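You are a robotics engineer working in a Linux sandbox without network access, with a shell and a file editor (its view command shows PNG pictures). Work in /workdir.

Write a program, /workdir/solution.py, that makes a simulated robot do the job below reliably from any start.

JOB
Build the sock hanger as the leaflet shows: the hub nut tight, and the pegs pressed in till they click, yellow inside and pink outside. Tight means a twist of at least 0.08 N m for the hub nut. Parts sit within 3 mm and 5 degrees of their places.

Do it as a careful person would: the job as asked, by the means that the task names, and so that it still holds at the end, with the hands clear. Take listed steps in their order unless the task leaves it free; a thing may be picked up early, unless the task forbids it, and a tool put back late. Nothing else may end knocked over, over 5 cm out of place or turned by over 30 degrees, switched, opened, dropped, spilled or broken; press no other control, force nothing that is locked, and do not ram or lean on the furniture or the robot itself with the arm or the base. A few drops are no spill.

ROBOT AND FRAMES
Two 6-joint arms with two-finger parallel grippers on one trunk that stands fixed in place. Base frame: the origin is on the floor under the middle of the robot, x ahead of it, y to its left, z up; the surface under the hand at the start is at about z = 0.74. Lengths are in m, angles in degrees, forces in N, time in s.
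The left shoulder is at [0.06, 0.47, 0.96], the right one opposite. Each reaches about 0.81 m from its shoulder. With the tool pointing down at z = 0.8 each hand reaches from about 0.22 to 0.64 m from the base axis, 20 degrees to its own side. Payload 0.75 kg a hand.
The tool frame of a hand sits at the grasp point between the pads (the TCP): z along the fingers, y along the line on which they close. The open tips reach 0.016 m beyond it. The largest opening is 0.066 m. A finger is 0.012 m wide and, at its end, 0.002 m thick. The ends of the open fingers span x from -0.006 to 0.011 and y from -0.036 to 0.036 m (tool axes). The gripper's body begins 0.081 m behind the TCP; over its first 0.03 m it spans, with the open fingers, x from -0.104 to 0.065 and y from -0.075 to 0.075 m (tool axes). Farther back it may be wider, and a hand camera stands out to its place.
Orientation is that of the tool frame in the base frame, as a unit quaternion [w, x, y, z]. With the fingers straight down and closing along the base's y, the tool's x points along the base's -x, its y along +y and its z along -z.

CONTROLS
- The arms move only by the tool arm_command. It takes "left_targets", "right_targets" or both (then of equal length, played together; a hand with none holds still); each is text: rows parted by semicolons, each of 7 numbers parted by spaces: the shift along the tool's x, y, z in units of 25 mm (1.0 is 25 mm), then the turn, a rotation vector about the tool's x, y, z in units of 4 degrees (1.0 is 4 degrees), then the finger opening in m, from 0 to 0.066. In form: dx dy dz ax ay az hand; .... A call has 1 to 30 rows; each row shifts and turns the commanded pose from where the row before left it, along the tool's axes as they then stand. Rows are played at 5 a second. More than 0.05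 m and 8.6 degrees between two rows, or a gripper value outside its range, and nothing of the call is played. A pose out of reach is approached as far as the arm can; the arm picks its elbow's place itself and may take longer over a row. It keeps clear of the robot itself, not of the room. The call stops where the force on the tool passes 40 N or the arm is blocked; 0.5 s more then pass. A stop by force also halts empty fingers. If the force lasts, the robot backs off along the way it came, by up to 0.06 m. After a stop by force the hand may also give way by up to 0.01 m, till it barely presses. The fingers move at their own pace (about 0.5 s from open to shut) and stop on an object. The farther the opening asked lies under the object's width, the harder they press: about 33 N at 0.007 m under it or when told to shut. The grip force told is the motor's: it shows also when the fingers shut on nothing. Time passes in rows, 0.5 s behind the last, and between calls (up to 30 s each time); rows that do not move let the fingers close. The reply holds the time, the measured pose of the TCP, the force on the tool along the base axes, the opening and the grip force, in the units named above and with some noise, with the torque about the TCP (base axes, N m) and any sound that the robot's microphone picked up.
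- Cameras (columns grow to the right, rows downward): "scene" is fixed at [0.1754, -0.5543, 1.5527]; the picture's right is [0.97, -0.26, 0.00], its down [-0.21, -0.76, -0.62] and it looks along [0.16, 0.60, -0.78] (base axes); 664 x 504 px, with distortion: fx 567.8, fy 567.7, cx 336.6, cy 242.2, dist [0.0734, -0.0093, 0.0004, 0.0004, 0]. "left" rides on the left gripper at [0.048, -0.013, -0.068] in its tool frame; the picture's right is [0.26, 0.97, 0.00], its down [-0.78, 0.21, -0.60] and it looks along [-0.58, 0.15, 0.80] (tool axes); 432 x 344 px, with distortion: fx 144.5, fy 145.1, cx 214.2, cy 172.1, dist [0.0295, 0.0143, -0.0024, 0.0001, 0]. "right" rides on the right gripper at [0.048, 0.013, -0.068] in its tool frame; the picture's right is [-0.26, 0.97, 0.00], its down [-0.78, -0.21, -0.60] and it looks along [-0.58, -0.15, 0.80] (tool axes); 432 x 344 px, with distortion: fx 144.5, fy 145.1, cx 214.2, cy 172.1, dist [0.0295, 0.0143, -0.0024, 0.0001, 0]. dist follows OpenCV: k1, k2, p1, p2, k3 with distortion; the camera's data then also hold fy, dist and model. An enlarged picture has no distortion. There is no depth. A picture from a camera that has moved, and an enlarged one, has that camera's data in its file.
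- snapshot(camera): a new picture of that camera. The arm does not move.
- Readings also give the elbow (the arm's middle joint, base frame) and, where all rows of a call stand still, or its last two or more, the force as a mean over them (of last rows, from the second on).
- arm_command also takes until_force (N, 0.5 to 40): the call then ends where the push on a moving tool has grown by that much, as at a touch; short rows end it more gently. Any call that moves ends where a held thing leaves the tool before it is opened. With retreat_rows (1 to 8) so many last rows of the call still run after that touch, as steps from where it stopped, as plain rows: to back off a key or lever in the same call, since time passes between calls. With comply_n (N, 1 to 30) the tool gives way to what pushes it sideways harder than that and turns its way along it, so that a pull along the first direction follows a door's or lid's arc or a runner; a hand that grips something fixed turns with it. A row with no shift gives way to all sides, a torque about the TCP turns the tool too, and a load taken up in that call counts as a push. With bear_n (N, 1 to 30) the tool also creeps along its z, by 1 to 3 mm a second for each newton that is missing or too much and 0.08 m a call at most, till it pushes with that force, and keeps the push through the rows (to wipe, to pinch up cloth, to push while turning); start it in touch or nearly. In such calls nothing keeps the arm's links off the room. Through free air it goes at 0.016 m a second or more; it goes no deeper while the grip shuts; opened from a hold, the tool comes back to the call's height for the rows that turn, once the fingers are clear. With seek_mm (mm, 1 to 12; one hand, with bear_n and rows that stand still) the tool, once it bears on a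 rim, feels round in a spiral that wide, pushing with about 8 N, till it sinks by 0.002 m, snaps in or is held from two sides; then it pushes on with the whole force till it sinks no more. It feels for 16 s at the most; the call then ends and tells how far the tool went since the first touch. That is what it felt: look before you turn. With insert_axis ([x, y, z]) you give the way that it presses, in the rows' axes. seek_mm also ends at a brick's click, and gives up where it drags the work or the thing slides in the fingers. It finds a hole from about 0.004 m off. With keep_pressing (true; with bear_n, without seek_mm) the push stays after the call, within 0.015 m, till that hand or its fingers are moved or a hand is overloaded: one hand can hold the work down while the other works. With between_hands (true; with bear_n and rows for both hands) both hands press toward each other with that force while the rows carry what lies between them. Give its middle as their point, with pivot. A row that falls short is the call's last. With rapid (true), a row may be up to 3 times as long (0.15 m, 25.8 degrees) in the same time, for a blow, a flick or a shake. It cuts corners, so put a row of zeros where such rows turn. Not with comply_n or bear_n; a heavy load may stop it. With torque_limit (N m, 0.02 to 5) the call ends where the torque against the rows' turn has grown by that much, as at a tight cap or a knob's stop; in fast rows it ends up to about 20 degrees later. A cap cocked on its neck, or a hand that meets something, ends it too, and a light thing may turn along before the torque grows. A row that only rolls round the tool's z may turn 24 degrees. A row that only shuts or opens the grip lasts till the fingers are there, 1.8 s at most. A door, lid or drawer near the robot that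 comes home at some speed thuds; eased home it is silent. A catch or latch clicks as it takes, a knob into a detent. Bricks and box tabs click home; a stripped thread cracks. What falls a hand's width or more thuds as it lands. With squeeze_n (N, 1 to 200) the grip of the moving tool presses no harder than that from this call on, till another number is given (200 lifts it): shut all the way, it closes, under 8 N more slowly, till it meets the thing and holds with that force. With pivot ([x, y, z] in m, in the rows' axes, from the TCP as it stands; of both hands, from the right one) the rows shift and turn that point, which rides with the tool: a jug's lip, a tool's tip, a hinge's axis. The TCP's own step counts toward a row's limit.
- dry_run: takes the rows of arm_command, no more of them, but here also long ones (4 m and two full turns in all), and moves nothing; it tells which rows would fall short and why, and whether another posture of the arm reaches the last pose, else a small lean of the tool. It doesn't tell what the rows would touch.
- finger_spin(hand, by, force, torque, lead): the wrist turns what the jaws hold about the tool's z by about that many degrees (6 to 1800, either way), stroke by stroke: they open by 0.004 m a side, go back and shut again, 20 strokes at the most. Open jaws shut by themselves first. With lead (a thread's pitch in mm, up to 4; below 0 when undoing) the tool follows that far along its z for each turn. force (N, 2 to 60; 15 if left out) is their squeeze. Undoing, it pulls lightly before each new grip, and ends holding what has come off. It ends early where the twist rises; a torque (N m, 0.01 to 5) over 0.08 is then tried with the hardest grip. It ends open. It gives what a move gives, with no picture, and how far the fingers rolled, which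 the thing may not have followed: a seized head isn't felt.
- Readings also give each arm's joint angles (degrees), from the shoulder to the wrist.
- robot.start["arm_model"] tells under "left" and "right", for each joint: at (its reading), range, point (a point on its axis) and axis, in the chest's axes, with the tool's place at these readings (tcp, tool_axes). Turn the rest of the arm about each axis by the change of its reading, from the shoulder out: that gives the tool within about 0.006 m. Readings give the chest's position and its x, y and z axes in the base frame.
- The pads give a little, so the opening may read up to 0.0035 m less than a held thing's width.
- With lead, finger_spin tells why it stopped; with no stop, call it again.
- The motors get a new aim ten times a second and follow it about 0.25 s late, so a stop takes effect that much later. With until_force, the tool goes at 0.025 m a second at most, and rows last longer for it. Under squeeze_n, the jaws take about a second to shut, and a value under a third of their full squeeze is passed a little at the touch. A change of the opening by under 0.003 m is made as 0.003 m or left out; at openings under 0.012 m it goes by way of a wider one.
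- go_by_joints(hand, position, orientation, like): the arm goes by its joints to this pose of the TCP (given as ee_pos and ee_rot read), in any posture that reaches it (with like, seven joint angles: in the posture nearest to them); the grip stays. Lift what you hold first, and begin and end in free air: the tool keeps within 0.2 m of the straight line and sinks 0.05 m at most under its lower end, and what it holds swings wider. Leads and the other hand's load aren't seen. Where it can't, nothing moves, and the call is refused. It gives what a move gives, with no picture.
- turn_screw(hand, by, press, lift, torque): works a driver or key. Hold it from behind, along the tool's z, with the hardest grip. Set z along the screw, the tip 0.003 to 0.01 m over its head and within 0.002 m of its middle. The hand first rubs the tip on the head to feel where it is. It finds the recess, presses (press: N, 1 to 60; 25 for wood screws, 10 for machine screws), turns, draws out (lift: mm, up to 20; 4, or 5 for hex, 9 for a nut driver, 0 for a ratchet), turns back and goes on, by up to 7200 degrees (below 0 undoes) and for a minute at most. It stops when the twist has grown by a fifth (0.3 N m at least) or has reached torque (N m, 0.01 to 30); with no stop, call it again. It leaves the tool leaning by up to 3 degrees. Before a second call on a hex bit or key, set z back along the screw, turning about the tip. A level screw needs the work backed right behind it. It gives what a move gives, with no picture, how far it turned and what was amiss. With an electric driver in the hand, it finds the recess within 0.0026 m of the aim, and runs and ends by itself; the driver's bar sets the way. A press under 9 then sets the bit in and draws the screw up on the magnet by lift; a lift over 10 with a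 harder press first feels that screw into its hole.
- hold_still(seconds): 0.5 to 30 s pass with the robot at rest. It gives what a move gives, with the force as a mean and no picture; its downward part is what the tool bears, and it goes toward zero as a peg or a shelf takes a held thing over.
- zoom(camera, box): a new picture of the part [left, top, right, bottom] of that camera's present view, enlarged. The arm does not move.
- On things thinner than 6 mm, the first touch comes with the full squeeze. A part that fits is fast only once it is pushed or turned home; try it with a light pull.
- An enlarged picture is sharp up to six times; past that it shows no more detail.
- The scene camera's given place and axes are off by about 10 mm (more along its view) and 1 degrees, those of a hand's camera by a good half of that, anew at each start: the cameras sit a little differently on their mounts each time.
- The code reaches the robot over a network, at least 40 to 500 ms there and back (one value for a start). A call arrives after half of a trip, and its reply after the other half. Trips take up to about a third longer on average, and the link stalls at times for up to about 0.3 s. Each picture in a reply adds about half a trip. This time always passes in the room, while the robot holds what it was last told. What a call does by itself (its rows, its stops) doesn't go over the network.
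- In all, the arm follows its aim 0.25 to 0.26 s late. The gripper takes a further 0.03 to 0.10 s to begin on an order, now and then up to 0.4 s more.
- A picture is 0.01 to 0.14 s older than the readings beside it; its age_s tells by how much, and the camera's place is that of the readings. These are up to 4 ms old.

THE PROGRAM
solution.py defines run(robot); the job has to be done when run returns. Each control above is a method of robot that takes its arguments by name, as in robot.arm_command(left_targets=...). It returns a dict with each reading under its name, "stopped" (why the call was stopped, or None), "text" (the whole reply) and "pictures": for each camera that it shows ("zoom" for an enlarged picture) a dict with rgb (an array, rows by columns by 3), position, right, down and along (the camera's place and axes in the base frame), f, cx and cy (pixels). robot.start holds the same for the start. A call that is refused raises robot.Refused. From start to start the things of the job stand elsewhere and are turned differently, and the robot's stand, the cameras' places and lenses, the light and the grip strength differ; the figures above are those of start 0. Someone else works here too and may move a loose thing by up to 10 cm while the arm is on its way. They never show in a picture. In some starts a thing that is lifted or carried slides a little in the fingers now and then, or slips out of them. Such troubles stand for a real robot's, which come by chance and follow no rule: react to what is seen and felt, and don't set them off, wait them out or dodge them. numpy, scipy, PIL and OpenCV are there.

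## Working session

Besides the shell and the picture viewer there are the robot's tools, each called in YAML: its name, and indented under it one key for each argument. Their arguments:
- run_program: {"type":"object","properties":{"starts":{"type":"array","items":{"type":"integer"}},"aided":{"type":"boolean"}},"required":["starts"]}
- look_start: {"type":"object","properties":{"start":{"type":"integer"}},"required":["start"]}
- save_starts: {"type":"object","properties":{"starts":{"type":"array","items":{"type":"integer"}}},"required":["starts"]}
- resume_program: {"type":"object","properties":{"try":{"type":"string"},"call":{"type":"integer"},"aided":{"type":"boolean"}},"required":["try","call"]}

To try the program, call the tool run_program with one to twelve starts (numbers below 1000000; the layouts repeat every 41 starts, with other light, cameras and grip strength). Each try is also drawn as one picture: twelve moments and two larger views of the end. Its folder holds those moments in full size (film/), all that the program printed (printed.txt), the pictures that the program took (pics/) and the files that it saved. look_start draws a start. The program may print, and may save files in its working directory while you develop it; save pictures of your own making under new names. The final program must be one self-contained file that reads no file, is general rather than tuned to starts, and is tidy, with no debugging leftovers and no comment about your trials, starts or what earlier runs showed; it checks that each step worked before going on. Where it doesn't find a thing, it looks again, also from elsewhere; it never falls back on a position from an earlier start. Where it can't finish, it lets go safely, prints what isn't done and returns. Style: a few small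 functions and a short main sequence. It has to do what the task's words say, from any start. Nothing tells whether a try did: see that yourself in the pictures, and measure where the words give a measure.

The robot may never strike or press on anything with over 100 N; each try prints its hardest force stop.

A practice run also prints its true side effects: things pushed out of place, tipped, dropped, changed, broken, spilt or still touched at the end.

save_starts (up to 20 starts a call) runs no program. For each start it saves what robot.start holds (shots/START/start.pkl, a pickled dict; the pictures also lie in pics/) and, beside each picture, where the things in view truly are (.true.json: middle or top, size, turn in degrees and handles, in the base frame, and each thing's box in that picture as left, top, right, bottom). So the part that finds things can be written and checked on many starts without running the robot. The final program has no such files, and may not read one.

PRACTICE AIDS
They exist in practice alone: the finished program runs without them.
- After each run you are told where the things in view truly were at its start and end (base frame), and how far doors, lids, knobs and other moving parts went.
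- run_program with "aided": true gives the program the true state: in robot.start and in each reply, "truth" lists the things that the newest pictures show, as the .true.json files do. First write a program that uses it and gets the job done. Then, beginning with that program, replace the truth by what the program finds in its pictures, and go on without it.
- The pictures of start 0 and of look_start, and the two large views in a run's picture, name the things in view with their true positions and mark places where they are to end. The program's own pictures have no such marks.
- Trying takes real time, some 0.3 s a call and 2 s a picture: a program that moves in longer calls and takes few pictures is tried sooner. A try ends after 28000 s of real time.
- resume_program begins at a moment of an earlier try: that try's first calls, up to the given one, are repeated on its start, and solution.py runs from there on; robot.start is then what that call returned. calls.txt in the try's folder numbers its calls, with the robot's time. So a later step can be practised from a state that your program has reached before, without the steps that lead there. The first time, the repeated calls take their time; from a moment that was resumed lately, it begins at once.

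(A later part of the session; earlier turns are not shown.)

View /workdir/dev/a.png

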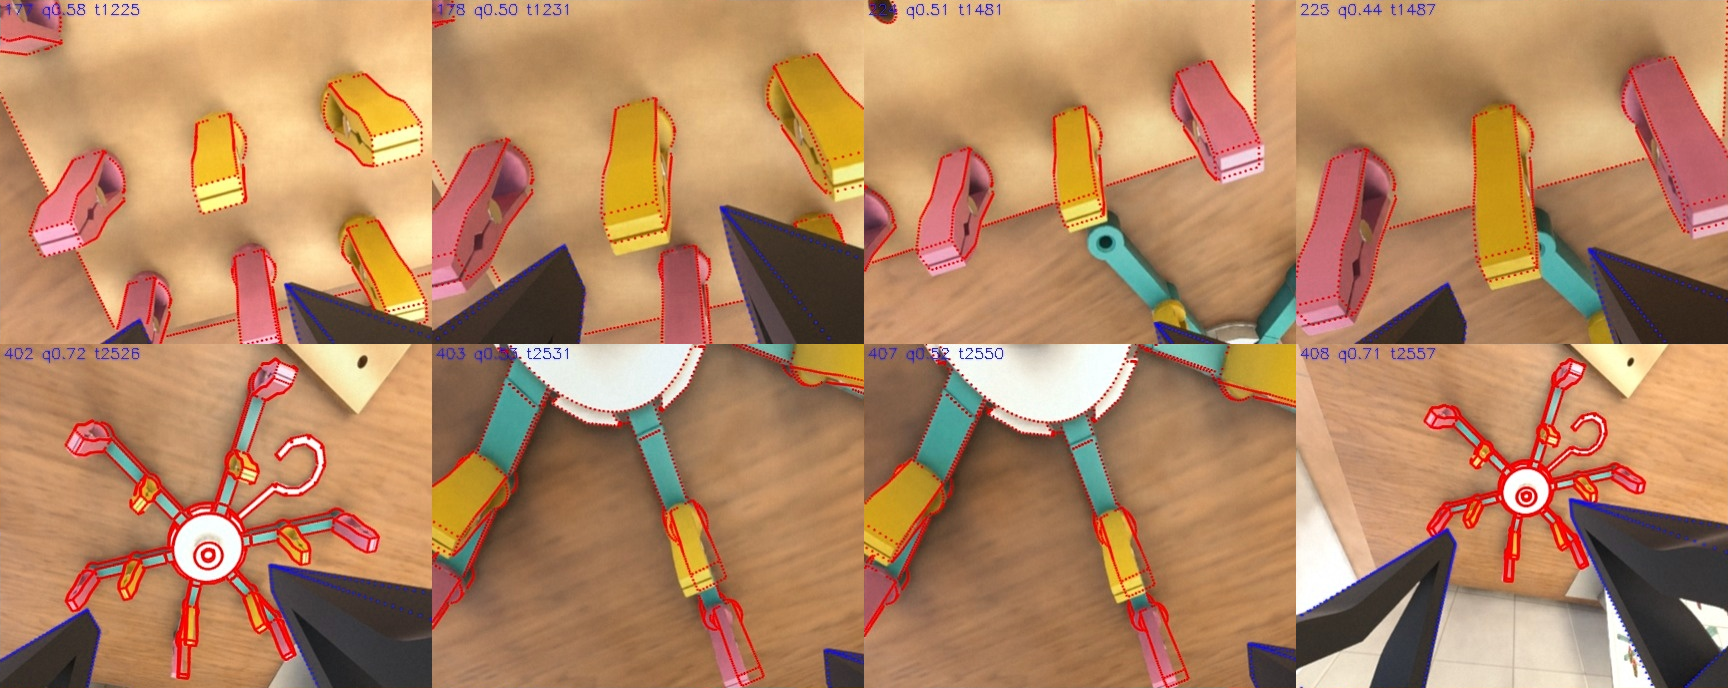

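```bash
cd /workdir; wc -l src/*.py; cat src/a_geometry.py src/b_vision.py
```

```text
  188 src/a_geometry.py
  164 src/b_vision.py
  219 src/c_hand.py
  152 src/d_things.py
  125 src/e_table.py
  161 src/f_handling.py
  261 src/g_job.py
   65 src/z_debug.py
 1335 total
"""Builds the sock hanger: arms on the hub's pins, the nut on top, then the yellow and the pink pegs.

Lengths are in mm and angles in degrees; a pose is a 4x4 matrix. Parts are found by fitting their
edges in the hand cameras' pictures, and a held part is steered by what one picture shows of it
and of its seat.
"""
import itertools

import cv2
import numpy as np
from numpy.linalg import inv, norm
from scipy.ndimage import gaussian_filter1d
from scipy.spatial import ConvexHull, cKDTree
from scipy.spatial.transform import Rotation


class Trouble(Exception):
    """A step did not work out."""


# ---------------------------------------------------------------- poses

def rot(vector):
    return cv2.Rodrigues(np.radians(np.array(vector, float)))[0]


def pose(x=0., y=0., z=0., yaw=0., lean=(0, 0, 0)):
    T = np.eye(4)
    T[:3, :3] = rot(lean) @ rot([0, 0, yaw])
    T[:3, 3] = x, y, z
    return T


def frame(R, position):
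    T = pose(*position)
    T[:3, :3] = Rotation.from_matrix(R).as_matrix()
    return T


def carried(T, points):
    return np.asarray(points) @ T[:3, :3].T + T[:3, 3]


def six(T):
    """Shift and rotation vector of a pose."""
    return np.r_[T[:3, 3], np.degrees(Rotation.from_matrix(T[:3, :3]).as_rotvec())]


def wrap(angle, span=360):
    return (angle + span / 2) % span - span / 2


def heading(v):
    return np.degrees(np.arctan2(v[1], v[0]))


def lean_of(T):
    axis = np.cross([0, 0, 1], T[:3, 2])
    return axis / max(norm(axis), 1e-9) * np.degrees(np.arctan2(norm(axis), T[2, 2]))


def yaw_of(T):
    return heading(rot(-lean_of(T)) @ T[:3, 0])


def level(T):
    return pose(*T[:3, 3], yaw_of(T))


def raised(T, height):
    return pose(z=height) @ T


def gap_to(points, others):
    """The distance on the table from each point to the nearest of the others."""
    return cKDTree(np.vstack([others, [9e3] * 3])[:, :2]).query(points[..., :2])[0]


# ---------------------------------------------------------------- shapes

def ring(radius, z, x=0., y=0., n=24):
    a = np.arange(n) * 2 * np.pi / n
    return np.c_[x + radius * np.cos(a), y + radius * np.sin(a), np.full(n, z)]


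def cylinder(radius, z0, z1, x=0., n=24):
    return np.vstack([ring(radius, z0, x, n=n), ring(radius, z1, x, n=n)])


def prism(corners, z0, z1):
    return np.array([(x, y, z) for x, y in corners for z in (z0, z1)], float)


def box(x0, x1, half, z0, z1):
    return prism([(x0, half), (x0, -half), (x1, half), (x1, -half)], z0, z1)


def rod(a, b, radius, z):
    section = ring(radius, 0, n=12)[:, [2, 0, 1]] @ rot([0, 0, heading(np.subtract(b, a))]).T
    return np.vstack([section + (*a, z), section + (*b, z)])


class Shape:
    """Convex solids and flat loops of one colour, with points spaced along their edges."""

    def __init__(self, colour, solids, loops=()):
        self.colour, self.solids = colour, [np.array(s, float) for s in solids]
        self.corners = np.vstack(self.solids)
        self.middle = (self.corners.min(0) + self.corners.max(0)) / 2
        self.radius = norm(self.corners - self.middle, axis=1).max()
        self.planes, lines, up = [], [], np.array([0, 0, 1.])
        for k, solid in enumerate(self.solids):
            hull = ConvexHull(solid)
            self.planes.append(np.unique(hull.equations.round(5), axis=0))
            for i, (corners, neighbours) in enumerate(zip(hull.simplices, hull.neighbors)):
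                for j, other in enumerate(neighbours):
                    n1, n2 = hull.equations[i, :3], hull.equations[other, :3]
                    if other > i and n1 @ n2 < .9999:
                        lines.append((*solid[np.delete(corners, j)], n1, n2, k))
        lines += [(a, b, up, up, -1) for loop in loops for a, b in zip(loop, np.roll(loop, 1, 0))]
        rows = []
        for a, b, n1, n2, k in lines:
            n = max(1, round(norm(b - a) / 1.5))
            rows += [[*(a + t * (b - a)), *(b - a) / norm(b - a), *n1, *n2, k] for t in (np.arange(n) + .5) / n]
        rows = np.array(rows)
        for k, planes in enumerate(self.planes):
            inside = (rows[:, :3] @ planes[:, :3].T + planes[:, 3]).max(1) < .05
            rows = rows[~inside | (rows[:, 12] == k) | (rows[:, 12] < 0)]
        self.points, self.tangents, self.n1, self.n2 = np.split(rows[:, :12], 4, 1)
        self.crease = ((self.n1 * self.n2).sum(1) < .8) | (rows[:, 12] < 0)

    def hides(self, points, eye, margin):
        rays, hidden = eye - points, np.zeros(len(points), bool)
        near = norm(np.cross(rays, self.middle - points), axis=1) < (self.radius + 1) * norm(rays, axis=1)
        for planes in self.planes if near.any() else ():
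            rate = rays[near] @ planes[:, :3].T
            t = (margin - points[near] @ planes[:, :3].T - planes[:, 3]) / np.where(abs(rate) < 1e-9, 1e-9, rate)
            hidden[near] |= np.where(rate < 0, t, 0).max(1).clip(0) < np.where(rate >= 0, t, 1).min(1).clip(None, 1)
        return hidden

    def visible(self, T, others):
        """The edge points that a camera sees; all poses are in the camera's frame."""
        eye = inv(T)[:3, 3]
        front1, front2 = (((eye - self.points) * n).sum(1) > 0 for n in (self.n1, self.n2))
        seen = np.flatnonzero((self.crease & (front1 | front2)) | (front1 != front2))
        seen = seen[~self.hides(self.points[seen], eye, -.15)]
        for shape, place in others:
            seen = seen[~shape.hides(carried(inv(place) @ T, self.points[seen]), inv(place)[:3, 3], .7)]
        return seen


def fingers(gap, length):
    """Both fingers in the hand frame: origin between the tips, z toward the wrist, x toward the camera."""
    return Shape('dark', [[(x, side * (gap / 2 + y), z) for z in (.01, length) for x, y in (
        (5.1 + .275 * z, .128 * z), (5.1 + .192 * z, .433 * z), (-5.1 - .345 * z, .09 * z), (-5.1 - .345 * z, .433 * z))]
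        for side in (1, -1)])


WEDGE = prism([(42.85, 0), (40.35, 12.65), (31.2, 3.25), (31.2, -3.25), (40.35, -12.65)], 3, 15.6)
HOOK = [(43, 0), (87, 0)] + [carried(pose(112, 0, 0, a), [22, 0, 0])[:2] for a in range(-150, 130, 38)]
SEATS = [pose(yaw=30 + 60 * k) @ pose(28) for k in range(6)]
HUB = Shape('white', [cylinder(43, 0, 3, n=48), cylinder(7.9, 3, 15.8), cylinder(5.9, 15.8, 29.3)]
            + [rod(a, b, 3.3, 3) for a, b in zip(HOOK, HOOK[1:])]
            + [carried(pose(yaw=60 * k), WEDGE) for k in range(6)]
            + [carried(seat, cylinder(3.5, 3, 13.9)) for seat in SEATS])
HOLES = {'yellow': pose(55, 0, 17.3), 'pink': pose(110, 0, 17.3)}
ARM = Shape('teal', [cylinder(8.4, 3.7, 15.5), cylinder(8.7, 0, 15.5, 55), cylinder(8.7, 0, 15.5, 110),
                     box(0, 19.5, 5.85, 3.7, 15.5), box(18.5, 110, 5.85, 0, 15.5)],
            [ring(3.8, 15.5), ring(4.7, 15.5, 55), ring(4.7, 15.5, 110), prism([(19, -5), (19, 5)], 15.5, 15.5)[::2]])
NUT = Shape('white', [cylinder(37.6, 1.4, 4, n=48)], [ring(6.15, 19), ring(14.4, 19)])
PEG_LEVELS = [box(-x, x, 6, z, z) for x, z in ((8.9, 4.8), (6.1, 32.5), (6.5, 48.5), (3.5, 62.4))]
PEGS = {colour: Shape(colour, [cylinder(9, 0, 4.8), np.vstack(PEG_LEVELS[:2]), np.vstack(PEG_LEVELS[1:])]) for colour in HOLES}
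SLOTS = [pose(x, y) for x in (-50, 0, 50) for y in (-69, -23, 23, 69)]
BOARD_TOP, NUT_HOME = 17.6, 15.6
PLATE = Shape('wood', [box(-72, 72, 91, 0, BOARD_TOP)], [ring(3.5, BOARD_TOP, *slot[:2, 3]) for slot in SLOTS])


class Part:
    """A shape within a model. give weighs how firmly each of its six freedoms is tied to its home."""

    def __init__(self, shape, home=np.eye(4), give=None, parent=None):
        self.shape, self.home, self.give, self.parent = shape, home, give, parent
        self.place, self.match = self.rest(), 0.

    def rest(self):
        return self.parent.place @ self.home if self.parent else self.home


# ---------------------------------------------------------------- pictures

TINTS, BONUS, RIMW = ('teal', 'yellow', 'pink'), 4, 1


def read(image, at):
    at = at.clip(-9, 9999).astype(np.float32)
    return cv2.remap(image.astype(np.float32, copy=False), at[..., 0], at[..., 1], cv2.INTER_LINEAR, borderMode=cv2.BORDER_REPLICATE)


class Picture:
    """A picture without distortion, with its colours sorted against that of the wooden table."""

    def __init__(self, data, eye, wood):
        self.eye, self.f, self.centre = eye, data['f'], np.array([data['cx'], data['cy']])
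        self.image = cv2.GaussianBlur(data['rgb'].astype(np.float32), (0, 0), .7)
        self.size = np.array(self.image.shape[1::-1])
        log = np.log(cv2.GaussianBlur(self.image, (0, 0), .8) + 8)
        a, b, bright = log[..., 1] - log[..., 0], log[..., 2] - log[..., 1], self.image.max(2)
        if wood is None:
            brown = (a > -.55) & (a < -.17) & (b > -.55) & (b < -.17) & (bright > 70)
            wood = (np.median(a[brown]), np.median(b[brown])) if brown.mean() > .02 else (-.3, -.36)
        self.wood, a, b = wood, a - wood[0], b - wood[1]
        teal = a > .47
        dark = (bright < 100) & ~teal & (a + b > .2) & (a > .05)
        pink, yellow = (b - a > .3) & (a < .08), (b < -.25) & ~teal
        self.masks = dict(teal=teal, dark=dark, white=(a + b > .3) & (a > .12) & ~teal & ~dark,
                          pink=pink, yellow=yellow, peg=pink | yellow)
        self.tints = cv2.GaussianBlur(np.dstack([self.masks[colour] for colour in TINTS]).astype(np.float32), (0, 0), .8)

    def pixels(self, points):
        return self.centre + self.f * points[..., :2] / np.maximum(points[..., 2:], 1)

    def sample(self, image, points, outside=0.):
        """The image's values where these points of the base frame appear."""
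        at = self.pixels(carried(inv(self.eye), points)).clip(-9, 9999).astype(np.float32)
        return cv2.remap(image.astype(np.float32), at[..., 0], at[..., 1], cv2.INTER_LINEAR, borderValue=outside)

    def outline(self, placed, shrink=1):
        out = np.zeros(self.size[::-1] // shrink, np.uint8)
        for shape, T in placed:
            for solid in shape.solids:
                corners = ((self.pixels(carried(T, solid)) + .5) / shrink - .5).clip(-2000, 2000)
                cv2.fillConvexPoly(out, cv2.convexHull((corners * 8).astype(np.int32)), 1, shift=3)
        return out

    def normals(self, points, tangents):
        at = self.pixels(points)
        along = self.pixels(points + .1 * tangents) - at
        return at, along[:, ::-1] * (-1, 1) / (norm(along, axis=1)[:, None] + 1e-12)

    def rims(self, placed, seen):
        """For each model point on the rim of a coloured patch: its colour's number, signed by the side it lies on."""
        out = []
        bodies = [self.outline([(shape, T) for shape, T in placed if shape.colour == colour]) for colour in TINTS]
        for (shape, T), i in zip(placed, seen):
            out.append(np.zeros(len(i), int))
            if shape.colour in TINTS and len(i):
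                k = TINTS.index(shape.colour)
                at, normal = self.normals(carried(T, shape.points[i]), shape.tangents[i] @ T[:3, :3].T)
                sides = read(bodies[k], at[:, None] + normal[:, None] * [[-2], [2]])
                out[-1] = (k + 1) * (sides[:, 0] - sides[:, 1]).round().astype(int)
        return out

    def edges(self, points, tangents, rims, reach):
        """For each model point: its normal in the picture, the nearest edge along that, and the edge's weight."""
        at, normal = self.normals(points, tangents)
        steps = np.arange(-reach - 2, reach + 2.1, .5)
        grid = at[:, None] + steps[:, None] * normal[:, None]
        profile = sum(read(self.image, grid + side * normal[:, None, ::-1] * (1, -1)) for side in (-1, 0, 1)) / 3
        slope, steps = norm(profile[:, 2:] - profile[:, :-2], axis=2), steps[2:-2]
        before, peak, after = slope[:, :-2], slope[:, 1:-1], slope[:, 2:]
        score = ((peak > before) & (peak >= after) & (peak > 4)) * np.sqrt(peak.clip(0, 60)) * np.exp(-.75 * (steps / reach) ** 2)
        tint = read(self.tints, grid)[np.arange(len(at)), :, abs(rims) - 1] * np.sign(rims)[:, None]
        score *= 1 + BONUS * (tint[:, :-4] - tint[:, 4:]).clip(0)
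        best = np.arange(len(at)), score.argmax(1)
        before, peak, after, found = before[best], peak[best], after[best], score[best] > 0
        offset = steps[best[1]] + .25 * (before - after) / np.minimum(before - 2 * peak + after, -1e-6)
        return normal, (at * normal).sum(1) + np.where(found, offset, 0), found * peak.clip(0, 30) / 30 * np.where(rims, RIMW, 1)

    def shows(self, points):
        at = self.pixels(points)
        return (at > 2).all(1) & (at < self.size - 3).all(1) & (points[:, 2] > 10)


def search(picture, parts, guesses, reach, blockers, shrink=3):
    """Slides the model's outline over the patches of its colours. Returns the poses, the best first."""
    parts = [part for part in parts if part.shape is not PLATE]
    colours = {'peg' if part.shape.colour in PEGS else part.shape.colour for part in parts}
    field = np.any([picture.masks[colour] for colour in colours], 0) * 2. - 1
    if 'dark' not in colours:
        field[picture.masks['dark'] | (picture.outline(blockers) > 0)] = 0
    w, h = picture.size // shrink
    field = cv2.resize(field[:h * shrink, :w * shrink].astype(np.float32), (int(w), int(h)), interpolation=cv2.INTER_AREA)
    centre, found = np.mean([carried(part.place, part.shape.middle) for part in parts], 0), []
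    for T in guesses:
        T, scale = T.copy(), picture.f / max(carried(T, centre)[2], 20) / shrink
        for span in (int(reach * scale) + 1, max(2, int(reach * scale / 3))):
            body = picture.outline([(part.shape, T @ part.place) for part in parts], shrink).astype(np.float32)
            template = body - 2 * cv2.GaussianBlur(body, (0, 0), 3 * scale) * (1 - body)
            _, score, _, (u, v) = cv2.minMaxLoc(cv2.matchTemplate(np.pad(field, span), template, cv2.TM_CCORR))
            middle = carried(T, centre)
            ray = middle / middle[2] + np.array([u - span, v - span, 0]) * shrink / picture.f
            T[:3, 3] += ray * (middle @ T[:3, 2]) / (ray @ T[:3, 2]) - middle
        found.append((score / (norm(template) + 1), T))
    return [T for _, T in sorted(found, key=lambda entry: -entry[0])]


REACHES = (14, 10, 8, 6, 5, 3, 2, 2)


def track(picture, parts, T, blockers, give, rest, enough):
    """Fits the model's edges to the picture's. Returns its pose, the share of edges that match, and the parts' places."""
    places, matches = [part.place for part in parts], [0.] * len(parts)
    ties = np.concatenate([np.zeros(6) + give] + [part.give or [1e6] * 6 for part in parts])
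    for turn, reach in enumerate(REACHES):
        placed = [(part.shape, T @ place) for part, place in zip(parts, places)]
        if turn % 2 == 0:
            seen = [shape.visible(P, placed[:k] + placed[k + 1:] + blockers) for k, (shape, P) in enumerate(placed)]
            seen = [i[picture.shows(carried(P, shape.points[i]))] for i, (shape, P) in zip(seen, placed)]
            rims = np.concatenate(picture.rims(placed, seen))
        owner = np.repeat(np.arange(len(parts)), [len(i) for i in seen])
        if len(owner) < 20:
            return T, 0., places, matches
        own = [part.shape.points[i] for part, i in zip(parts, seen)]
        normal, target, strength = picture.edges(
            np.vstack([carried(P, points) for (_, P), points in zip(placed, own)]),
            np.vstack([shape.tangents[i] @ P[:3, :3].T for (shape, P), i in zip(placed, seen)]), rims, reach)
        for step in range(4):
            model = np.vstack([carried(place, points) for place, points in zip(places, own)])
            X = carried(T, model)
            error = target - (picture.pixels(X) * normal).sum(1)
            weight = strength / (1 + (4 * error / reach) ** 2) ** (2 if step else 1)
            pull = picture.f / X[:, 2:] * np.c_[normal, -(normal * X[:, :2]).sum(1) / X[:, 2]] @ T[:3, :3]
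            J = np.zeros((len(X), len(ties)))
            J[:, :6] = np.c_[pull, np.radians(np.cross(model, pull))]
            strain = [six(inv(T) @ rest)] + [np.zeros(6)] * len(parts)
            for k, part in enumerate(parts):
                if part.give:
                    local = pull[owner == k] @ places[k][:3, :3]
                    J[owner == k, 6 * k + 6:6 * k + 12] = np.c_[local, np.radians(np.cross(own[k], local))]
                    strain[k + 1] = six(inv(places[k]) @ part.rest())
            damping = np.tile([1, 1, 1, .3, .3, .3], len(parts) + 1) * reach / 2
            change = np.linalg.solve(J.T @ (J * weight[:, None]) + np.diag(ties + damping),
                                     J.T @ (weight * error) + ties * np.concatenate(strain))
            T, *places = [P @ pose(*d[:3], lean=d[3:]) for P, d in zip([T] + places, change.reshape(-1, 6))]
    good = (abs(error) < 1) & (strength > 0)
    return T, good.sum() / max(enough, len(good)), places, [good[owner == k].mean() if len(i) > 30 else np.nan for k, i in enumerate(seen)]


def fit(picture, parts, guesses, blockers=(), reach=0, give=0, rest=None, enough=0):
    """The model's pose in the base frame and how well it matches; loose parts get their new places."""
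    view = inv(picture.eye)
    blockers, starts = [(shape, view @ T) for shape, T in blockers], [view @ T for T in guesses]
    if reach:
        scaled = [frame(T[:3, :3], T[:3, 3] * scale) for T in starts for scale in (.92, 1, 1.08)]
        starts = starts[:1] + search(picture, parts, scaled, reach, blockers)[:3 if len(guesses) == 1 else 5]
    fits = [track(picture, parts, T, blockers, give, T if rest is None else view @ rest, enough) for T in starts]
    T, match, places, matches = max(fits, key=lambda result: result[1])
    for part, place, part.match in zip(parts, places, matches):
        part.place = place
    return picture.eye @ T, match
```

```bash
cd /workdir; cat src/c_hand.py src/d_things.py
```

```text
# ---------------------------------------------------------------- hands

TIP = pose(3.6, 0, 16, lean=(180, 0, 0))
BODY = np.array([(x, y, 97) for x in np.linspace(-104, 65, 5) for y in np.linspace(-75, 75, 5)] + [(48, 0, 72)])
TABLE, STAND = 740., 245.
STIFFNESS = 200e3


class Hand:
    """One arm. Its poses are those of the hand frame, corrected for the tilt that its readings miss."""
    reply = None

    def __init__(self, robot, side):
        self.robot, self.side, self.sign = robot, side, 1 if side == 'left' else -1
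        self.shoulder = np.array([60., 470 * self.sign, 960])
        self.gap, self.tilt, self.wood = 66, np.eye(3), None
        self.held, self.origin, self.clicked = None, None, False
        data = robot.start['pictures'][side]
        self.f, self.centre = data['f'], np.array([data['cx'], data['cy']])
        self.size = np.array(data['rgb'].shape[1::-1])
        Hand.reply = robot.start
        self.camera = inv(self.at()) @ frame(np.c_[data['right'], data['down'], data['along']],
                                             1000 * np.array(data['position']))

    def call(self, name, **arguments):
        try:
            return getattr(self.robot, name)(**arguments)
        except self.robot.Refused as refusal:
            raise Trouble(f'the robot refused a call ({refusal})')

    def read(self, name):
        return np.array(Hand.reply[f'{self.side}_{name}'])

    def width(self):
        return 1000 * float(self.read('finger_gap'))

    def load(self):
        return self.read('contact_force')[2]

    def bearing(self, T):
        return heading(T[:3, 3] - self.shoulder)

    def distance(self, points):
        return norm(np.asarray(points)[..., :2] - self.shoulder[:2], axis=-1)

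    def toil(self, points, spread=0):
        """How hard it is to work straight down within this distance of these places."""
        return (abs(self.distance(points) - 420) + spread - 125).clip(0) + (STAND + spread - points[..., 0]).clip(0)

    def roll(self, T):
        return wrap(yaw_of(T) - self.bearing(T) - 180)

    def skew(self, T):
        Z = rot([0, 0, self.bearing(T)])
        return Z @ self.tilt @ Z.T

    def at(self):
        T = frame(Rotation.from_quat(np.roll(self.read('ee_rot'), -1)).as_matrix(), 1000 * self.read('ee_pos'))
        return frame(self.skew(T) @ T[:3, :3], T[:3, 3]) @ TIP

    def as_read(self, T):
        tool = T @ inv(TIP)
        tool[:3, :3] = self.skew(tool).T @ tool[:3, :3]
        return tool

    def straighten(self, T):
        """Learns the hand's tilt from a thing that lies flat on the table, and returns that thing's pose anew."""
        before = self.at()
        Z = rot([0, 0, self.bearing(before)])
        self.tilt = Z.T @ rot(-lean_of(T)) @ Z @ self.tilt
        return level(self.at() @ inv(before) @ T)

    def stretch(self, T):
        """How far the arm has to reach out for this pose; it ends at 606 and gets unsteady before that."""
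        x, y, z = carried(self.as_read(T), [0, 0, -200]) - self.shoulder
        return max(norm([x, y, z]), 302 + norm([np.hypot(x, y) - 302, min(z - 47, 0)]))

    def leaned(self, T, lean):
        """The pose with its wrist tipped toward the shoulder or, for a negative lean, away from the robot's stand."""
        return frame(rot(rot([0, 0, self.bearing(T) * (lean > 0)]) @ [0, -lean, 0]) @ T[:3, :3], T[:3, 3])

    def viewpoint(self, T, distance):
        """A pose that has this place in view; for far places the hand leans, so that the arm stays bent."""
        lean = np.clip((self.distance(T[:3, 3]) - 530) / 7, 0, 45)
        return self.leaned(pose(*T[:2, 3], TABLE, self.bearing(T)), lean) @ pose(-60, 0, distance + 1.3 * lean, 180)

    def strained(self, force):
        """The pose to ask for so that the soft joints press straight down by this much more."""
        T = self.at()
        for joint in (1000 * self.read('elbow'), self.shoulder):
            bend = np.degrees(np.cross(T[:3, 3] - joint, [0, 0, -force]) / STIFFNESS)
            T = pose(*joint, lean=bend) @ pose(*-joint) @ T
        return T

    def rows(self, goals, step, swing=8):
        """Steps in the tool's own axes that lead through the goals; the wrist rolls the way that avoids its stop."""
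        poses = [self.at()]
        for goal in goals:
            start = poses[-1]
            turn = np.clip(self.roll(goal), -172, 172) + self.bearing(goal) - self.roll(start) - self.bearing(start)
            tip = lean_of(goal) - lean_of(start)
            n = int(np.ceil(max(1, norm((goal - start)[:3, 3]) / step, (abs(turn) + norm(tip)) / swing)))
            poses += [pose(*(start + t * (goal - start))[:3, 3], yaw_of(start) + t * turn, lean_of(start) + t * tip)
                      for t in np.arange(1, n + 1) / n]
        tools = [self.as_read(T) for T in poses]
        return [six(inv(a) @ b) for a, b in zip(tools, tools[1:])]

    def targets(self, rows):
        return {f'{self.side}_targets': ';'.join(
            ' '.join(f'{v:.4f}' for v in (*row[:3] / 25, *row[3:] / 4, self.gap / 1000)) for row in rows)}

    def can_reach(self, T):
        return 'every row is in reach' in self.call('dry_run', **self.targets(self.rows([T], 999, 90)))['text']

    def play(self, rows, **options):
        """False if the call was stopped."""
        for i in range(0, len(rows), 30):
            Hand.reply = self.call('arm_command', **self.targets(rows[i:i + 30]), **options)
            self.clicked |= 'snap' in Hand.reply['text']
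            if Hand.reply['stopped']:
                return False
        return True

    def move(self, *goals, step=30):
        return self.play(self.rows(goals, step))

    def travel(self, goal, clear=125):
        """Goes to the goal over the tops of the things on the table."""
        for _ in range(3):
            ends = [self.at(), goal]
            over = [raised(T, max(0, TABLE + clear - T[2, 3])) for T in ends]
            over = [pose(*rot([0, 0, self.bearing(T)]) @ [min(0, 570 - self.stretch(T)), 0, 0]) @ T for T in over]
            if self.move(*over * int(norm((ends[1] - ends[0])[:2, 3]) > 25), goal):
                return
        raise Trouble(f'the {self.side} arm is blocked')

    def land(self, goal, rise=16):
        """Comes down on the goal, always from the same side, so that the joints' friction acts alike each time."""
        aside = pose(*rot([0, 0, self.bearing(goal)]) @ [3, 7, rise + 2])
        self.move(aside @ goal, raised(goal, rise), goal, step=4)

    def press(self, force):
        """Presses down until a click is heard or the force is reached."""
        for _ in range(int(force / 2) + 2):
            if self.clicked or self.load() > force or not self.move(self.strained(min(3, 38 - self.load())), step=4):
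                return

    def unload(self):
        for _ in range(4):
            if self.load() > 3:
                self.move(self.strained(-.8 * self.load()), step=5)

    def lift(self, height):
        """Takes up the joints' friction first, so that the hand rises straight."""
        self.unload()
        start = self.at()
        for _ in range(5):
            if self.at()[2, 3] < start[2, 3] + .7:
                self.move(self.strained(-3), step=5)
        self.move(raised(start, min(height, 14)), step=4)
        if height > 14:
            self.move(raised(start, height), step=12)

    def grip(self, gap):
        self.gap = gap
        self.play([np.zeros(6)] * 2)

    def let_go(self, rise):
        self.unload()
        self.grip(min(66, self.width() + 18))
        self.held = None
        self.lift(rise)

    def look(self, points=None):
        """A picture enlarged to these points, or the whole view, taken once the hand is at rest."""
        for _ in range(8):
            before, Hand.reply = self.at(), self.call('hold_still', seconds=.5)
            if norm((self.at() - before)[:3, 3]) < 1.5:
                break
        corners = np.r_[0, 0, self.size]
        if points is not None:
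            X = carried(inv(self.at() @ self.camera), points)
            at = (self.centre + self.f * X[:, :2] / X[:, 2:].clip(10)).clip(0, self.size)
            half = self.size * np.clip((np.ptp(at, axis=0) / self.size).max(), .17, 1) / 2
            middle = ((at.min(0) + at.max(0)) / 2).clip(half, self.size - half)
            corners = np.r_[middle - half, middle + half]
        reply = self.call('zoom', camera=self.side, box=[int(round(v)) for v in corners])
        Hand.reply = {**Hand.reply, **reply}
        picture = Picture(reply['pictures']['zoom'], self.at() @ self.camera, self.wood)
        self.wood = picture.wood
        return picture

    def blockers(self):
        held = [(self.held.shape, self.at() @ self.held.place)] if self.held else []
        return [(fingers(self.width(), 70), self.at())] + held

    def find_fingers(self):
        """Measures where the camera really sits, from the outline of the fingers. False if they do not show."""
        self.grip(62)
        picture = self.look(carried(self.at(), box(-20, 20, 50, -10, 20)))
        picture.image = picture.image.max(2, keepdims=True).repeat(3, 2).clip(75, 135) * 2
        T, match = fit(picture, [Part(fingers(self.width(), 30))], [self.at()], reach=22, give=[0, 0, 0, 300, 300, 300])
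        found = match > .35 and norm((T - self.at())[:3, 3]) < 25
        if found:
            self.camera = inv(T) @ picture.eye
        return found

    def find_held(self, picture):
        """Measures how the held part sits between the fingers."""
        held, here = self.held, self.at()
        for reach in (0, 8):
            T, held.match = fit(picture, [Part(held.shape)], [here @ held.place], self.blockers()[:1], reach,
                                held.give, here @ held.home, 100)
            if held.match > .8:
                break
        if held.match > .45:
            held.place = inv(here) @ T


# ---------------------------------------------------------------- things

FLAT, FREE, GRIPPED = [0, 0, 0, 200, 200, 0], [0, 0, 0, 3, 3, 0], [0, 20, 0, 30, 1, 30]
SWINGS, STANDS, SCREWED = [2e3] * 5 + [0], [60, 60, 600, 60, 60, 2], [2e3, 2e3, 0, 2e3, 2e3, 2e3]
SPINE = np.array([(x, 0, 8) for x in range(0, 111, 10)])


def turns(step, span=360):
    return [pose(yaw=yaw) for yaw in range(0, span, step)]


class Thing:
    """A model that lies on the table, and where it was seen last."""
    give, least, enough = FLAT, .55, 150

    def __init__(self, name, parts, colour, area, turns):
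        self.name, self.parts, self.colour, self.area = name, parts, colour, area
        self.searches = [(35, turns), (110, turns)]
        self.pose, self.match, self.seen_by, self.beside = None, 0., None, []

    def where(self, part):
        return self.pose @ part.place

    def corners(self, margin=0, part=None):
        points = np.vstack([carried(self.where(p), p.shape.corners) for p in ([part] if part else self.parts)])
        return np.vstack([points + shift for shift in ring(margin, 0, n=4)])

    def pegs(self, colours=tuple(PEGS)):
        return [part for part in self.parts if part.shape.colour in colours]

    def possible(self, T):
        return abs(T[2, 3] - TABLE) < 40 and norm(lean_of(T)) < 16

    def refit(self, hand, picture, reach=0, moves=(pose(),), give=FLAT, least=0):
        """Moves the model to where the picture shows it. False if it does not show there."""
        guesses, places = [self.pose @ move for move in moves], [part.place for part in self.parts]
        T, self.match = fit(picture, self.parts, guesses, hand.blockers() + self.beside, reach, give, None, self.enough)
        if self.match < max(least, self.least) or not self.possible(T):
            for part, place in zip(self.parts, places):
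                part.place = place
            return False
        self.pose = hand.straighten(T) if give is FREE else level(T)
        return True

    def search(self, hand):
        """Looks for the thing round its last place, then closely. False if it is not there."""
        picture = hand.look(self.corners(120))
        found = any(self.refit(hand, picture, reach, moves, self.give, .6) for reach, moves in self.searches)
        return found and self.confirm(hand, hand.look(self.corners(12)))

    def confirm(self, hand, picture):
        return self.refit(hand, picture, give=self.give)


class Arm(Thing):
    """A loose arm. Its two ends look nearly alike."""
    least, enough = .6, 220

    def __init__(self, hanger):
        super().__init__('arm', [Part(ARM, pose(-55))], 'teal', 2300, turns(12, 180))
        self.beside, self.seated = [(ARM, hanger.where(arm)) for arm in hanger.arms], hanger.spokes()

    def possible(self, T):
        return super().possible(T) and gap_to(carried(T @ pose(-55), SPINE), self.seated).mean() > 18

    def confirm(self, hand, picture):
        return self.refit(hand, picture, moves=turns(180))


class Hanger(Thing):
    """The hub with all that has been put on it."""
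    give = FREE

    def __init__(self):
        super().__init__('hub', [Part(HUB)], 'white', 7500, turns(12))

    @property
    def arms(self):
        return [part for part in self.parts if part.shape is ARM]

    @property
    def handle(self):
        """The part by which it is carried: the nut once that is on, else the hub."""
        return next((part for part in self.parts if part.shape is NUT), self.parts[0])

    def free_seats(self):
        return [seat for seat in SEATS if not any(arm.home is seat for arm in self.arms)]

    def free_arms(self, colour):
        return [arm for arm in self.arms if not any(peg.parent is arm for peg in self.pegs([colour]))]

    def swings(self):
        return np.array([yaw_of(inv(arm.home) @ arm.place) for arm in self.arms])

    def spokes(self):
        return np.reshape([carried(self.where(arm), SPINE) for arm in self.arms], (-1, 3))

    def refit(self, hand, picture, reach=0, moves=(pose(),), give=FLAT, least=0):
        before, places = self.pose, [part.place for part in self.parts]
        if len(moves) > 1:
            guesses = [before @ move for move in moves]
            self.pose, reach = level(fit(picture, self.parts, guesses, hand.blockers(), reach, FLAT, None, self.enough)[0]), 0
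            self.find_hook(picture)
            self.find_swings(picture)
        if super().refit(hand, picture, reach, give=give, least=least):
            return True
        self.pose = before
        for part, place in zip(self.parts, places):
            part.place = place
        return False

    def find_hook(self, picture):
        hook = np.array([(x, 0, 3) for x in range(50, 90, 5)] + [(x, y, 3) for x, y in HOOK[1:]])
        turned = np.array([carried(self.pose @ pose(yaw=yaw), hook) for yaw in range(360)])
        shares = gaussian_filter1d(picture.sample(picture.masks['white'], turned).mean(1), 1.5, mode='wrap')
        if shares.max() > .3:
            self.pose = self.pose @ pose(yaw=shares.argmax())

    def find_swings(self, picture):
        coloured = picture.masks['teal'] | picture.masks['peg']
        strip = np.array([[(x, y, 15.5) for x in range(20, 116, 4)] for y in (-4, 0, 4)])
        for arm in self.arms:
            places = [arm.place] + [arm.rest() @ pose(yaw=swing) for swing in range(-16, 17, 2)]
            shares = [picture.sample(coloured, carried(self.pose @ place, strip)).mean() for place in places]
            if max(shares) > shares[0] + .1:
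                arm.place = places[np.argmax(shares)]
        for peg in self.pegs():
            peg.place = peg.rest()


class Board(Thing):
    """The board with the pegs that still stand in it."""
    give, least = FREE, .5

    def __init__(self):
        pegs = [Part(PEGS['yellow'], raised(slot, BOARD_TOP), STANDS) for slot in SLOTS]
        super().__init__('peg board', [Part(PLATE)] + pegs, 'peg', 1e5, turns(10))
        self.searches.insert(0, (25, turns(360)))

    def confirm(self, hand, picture):
        """Makes sure that the model is no row of slots off, and tells the pegs' colours."""
        rows = [pose(x, y) for x in (0, -50, 50) for y in (0, -46, 46)]
        if not self.refit(hand, picture, 0, rows, FREE, .6):
            return False
        for peg in self.pegs():
            top = carried(self.where(peg), box(-2, 2, 4, 52, 62))[None]
            shares = {colour: picture.sample(picture.masks[colour], top).mean() for colour in PEGS}
            if max(shares.values()) > .5:
                peg.shape = PEGS[max(shares, key=shares.get)]
        return True
```

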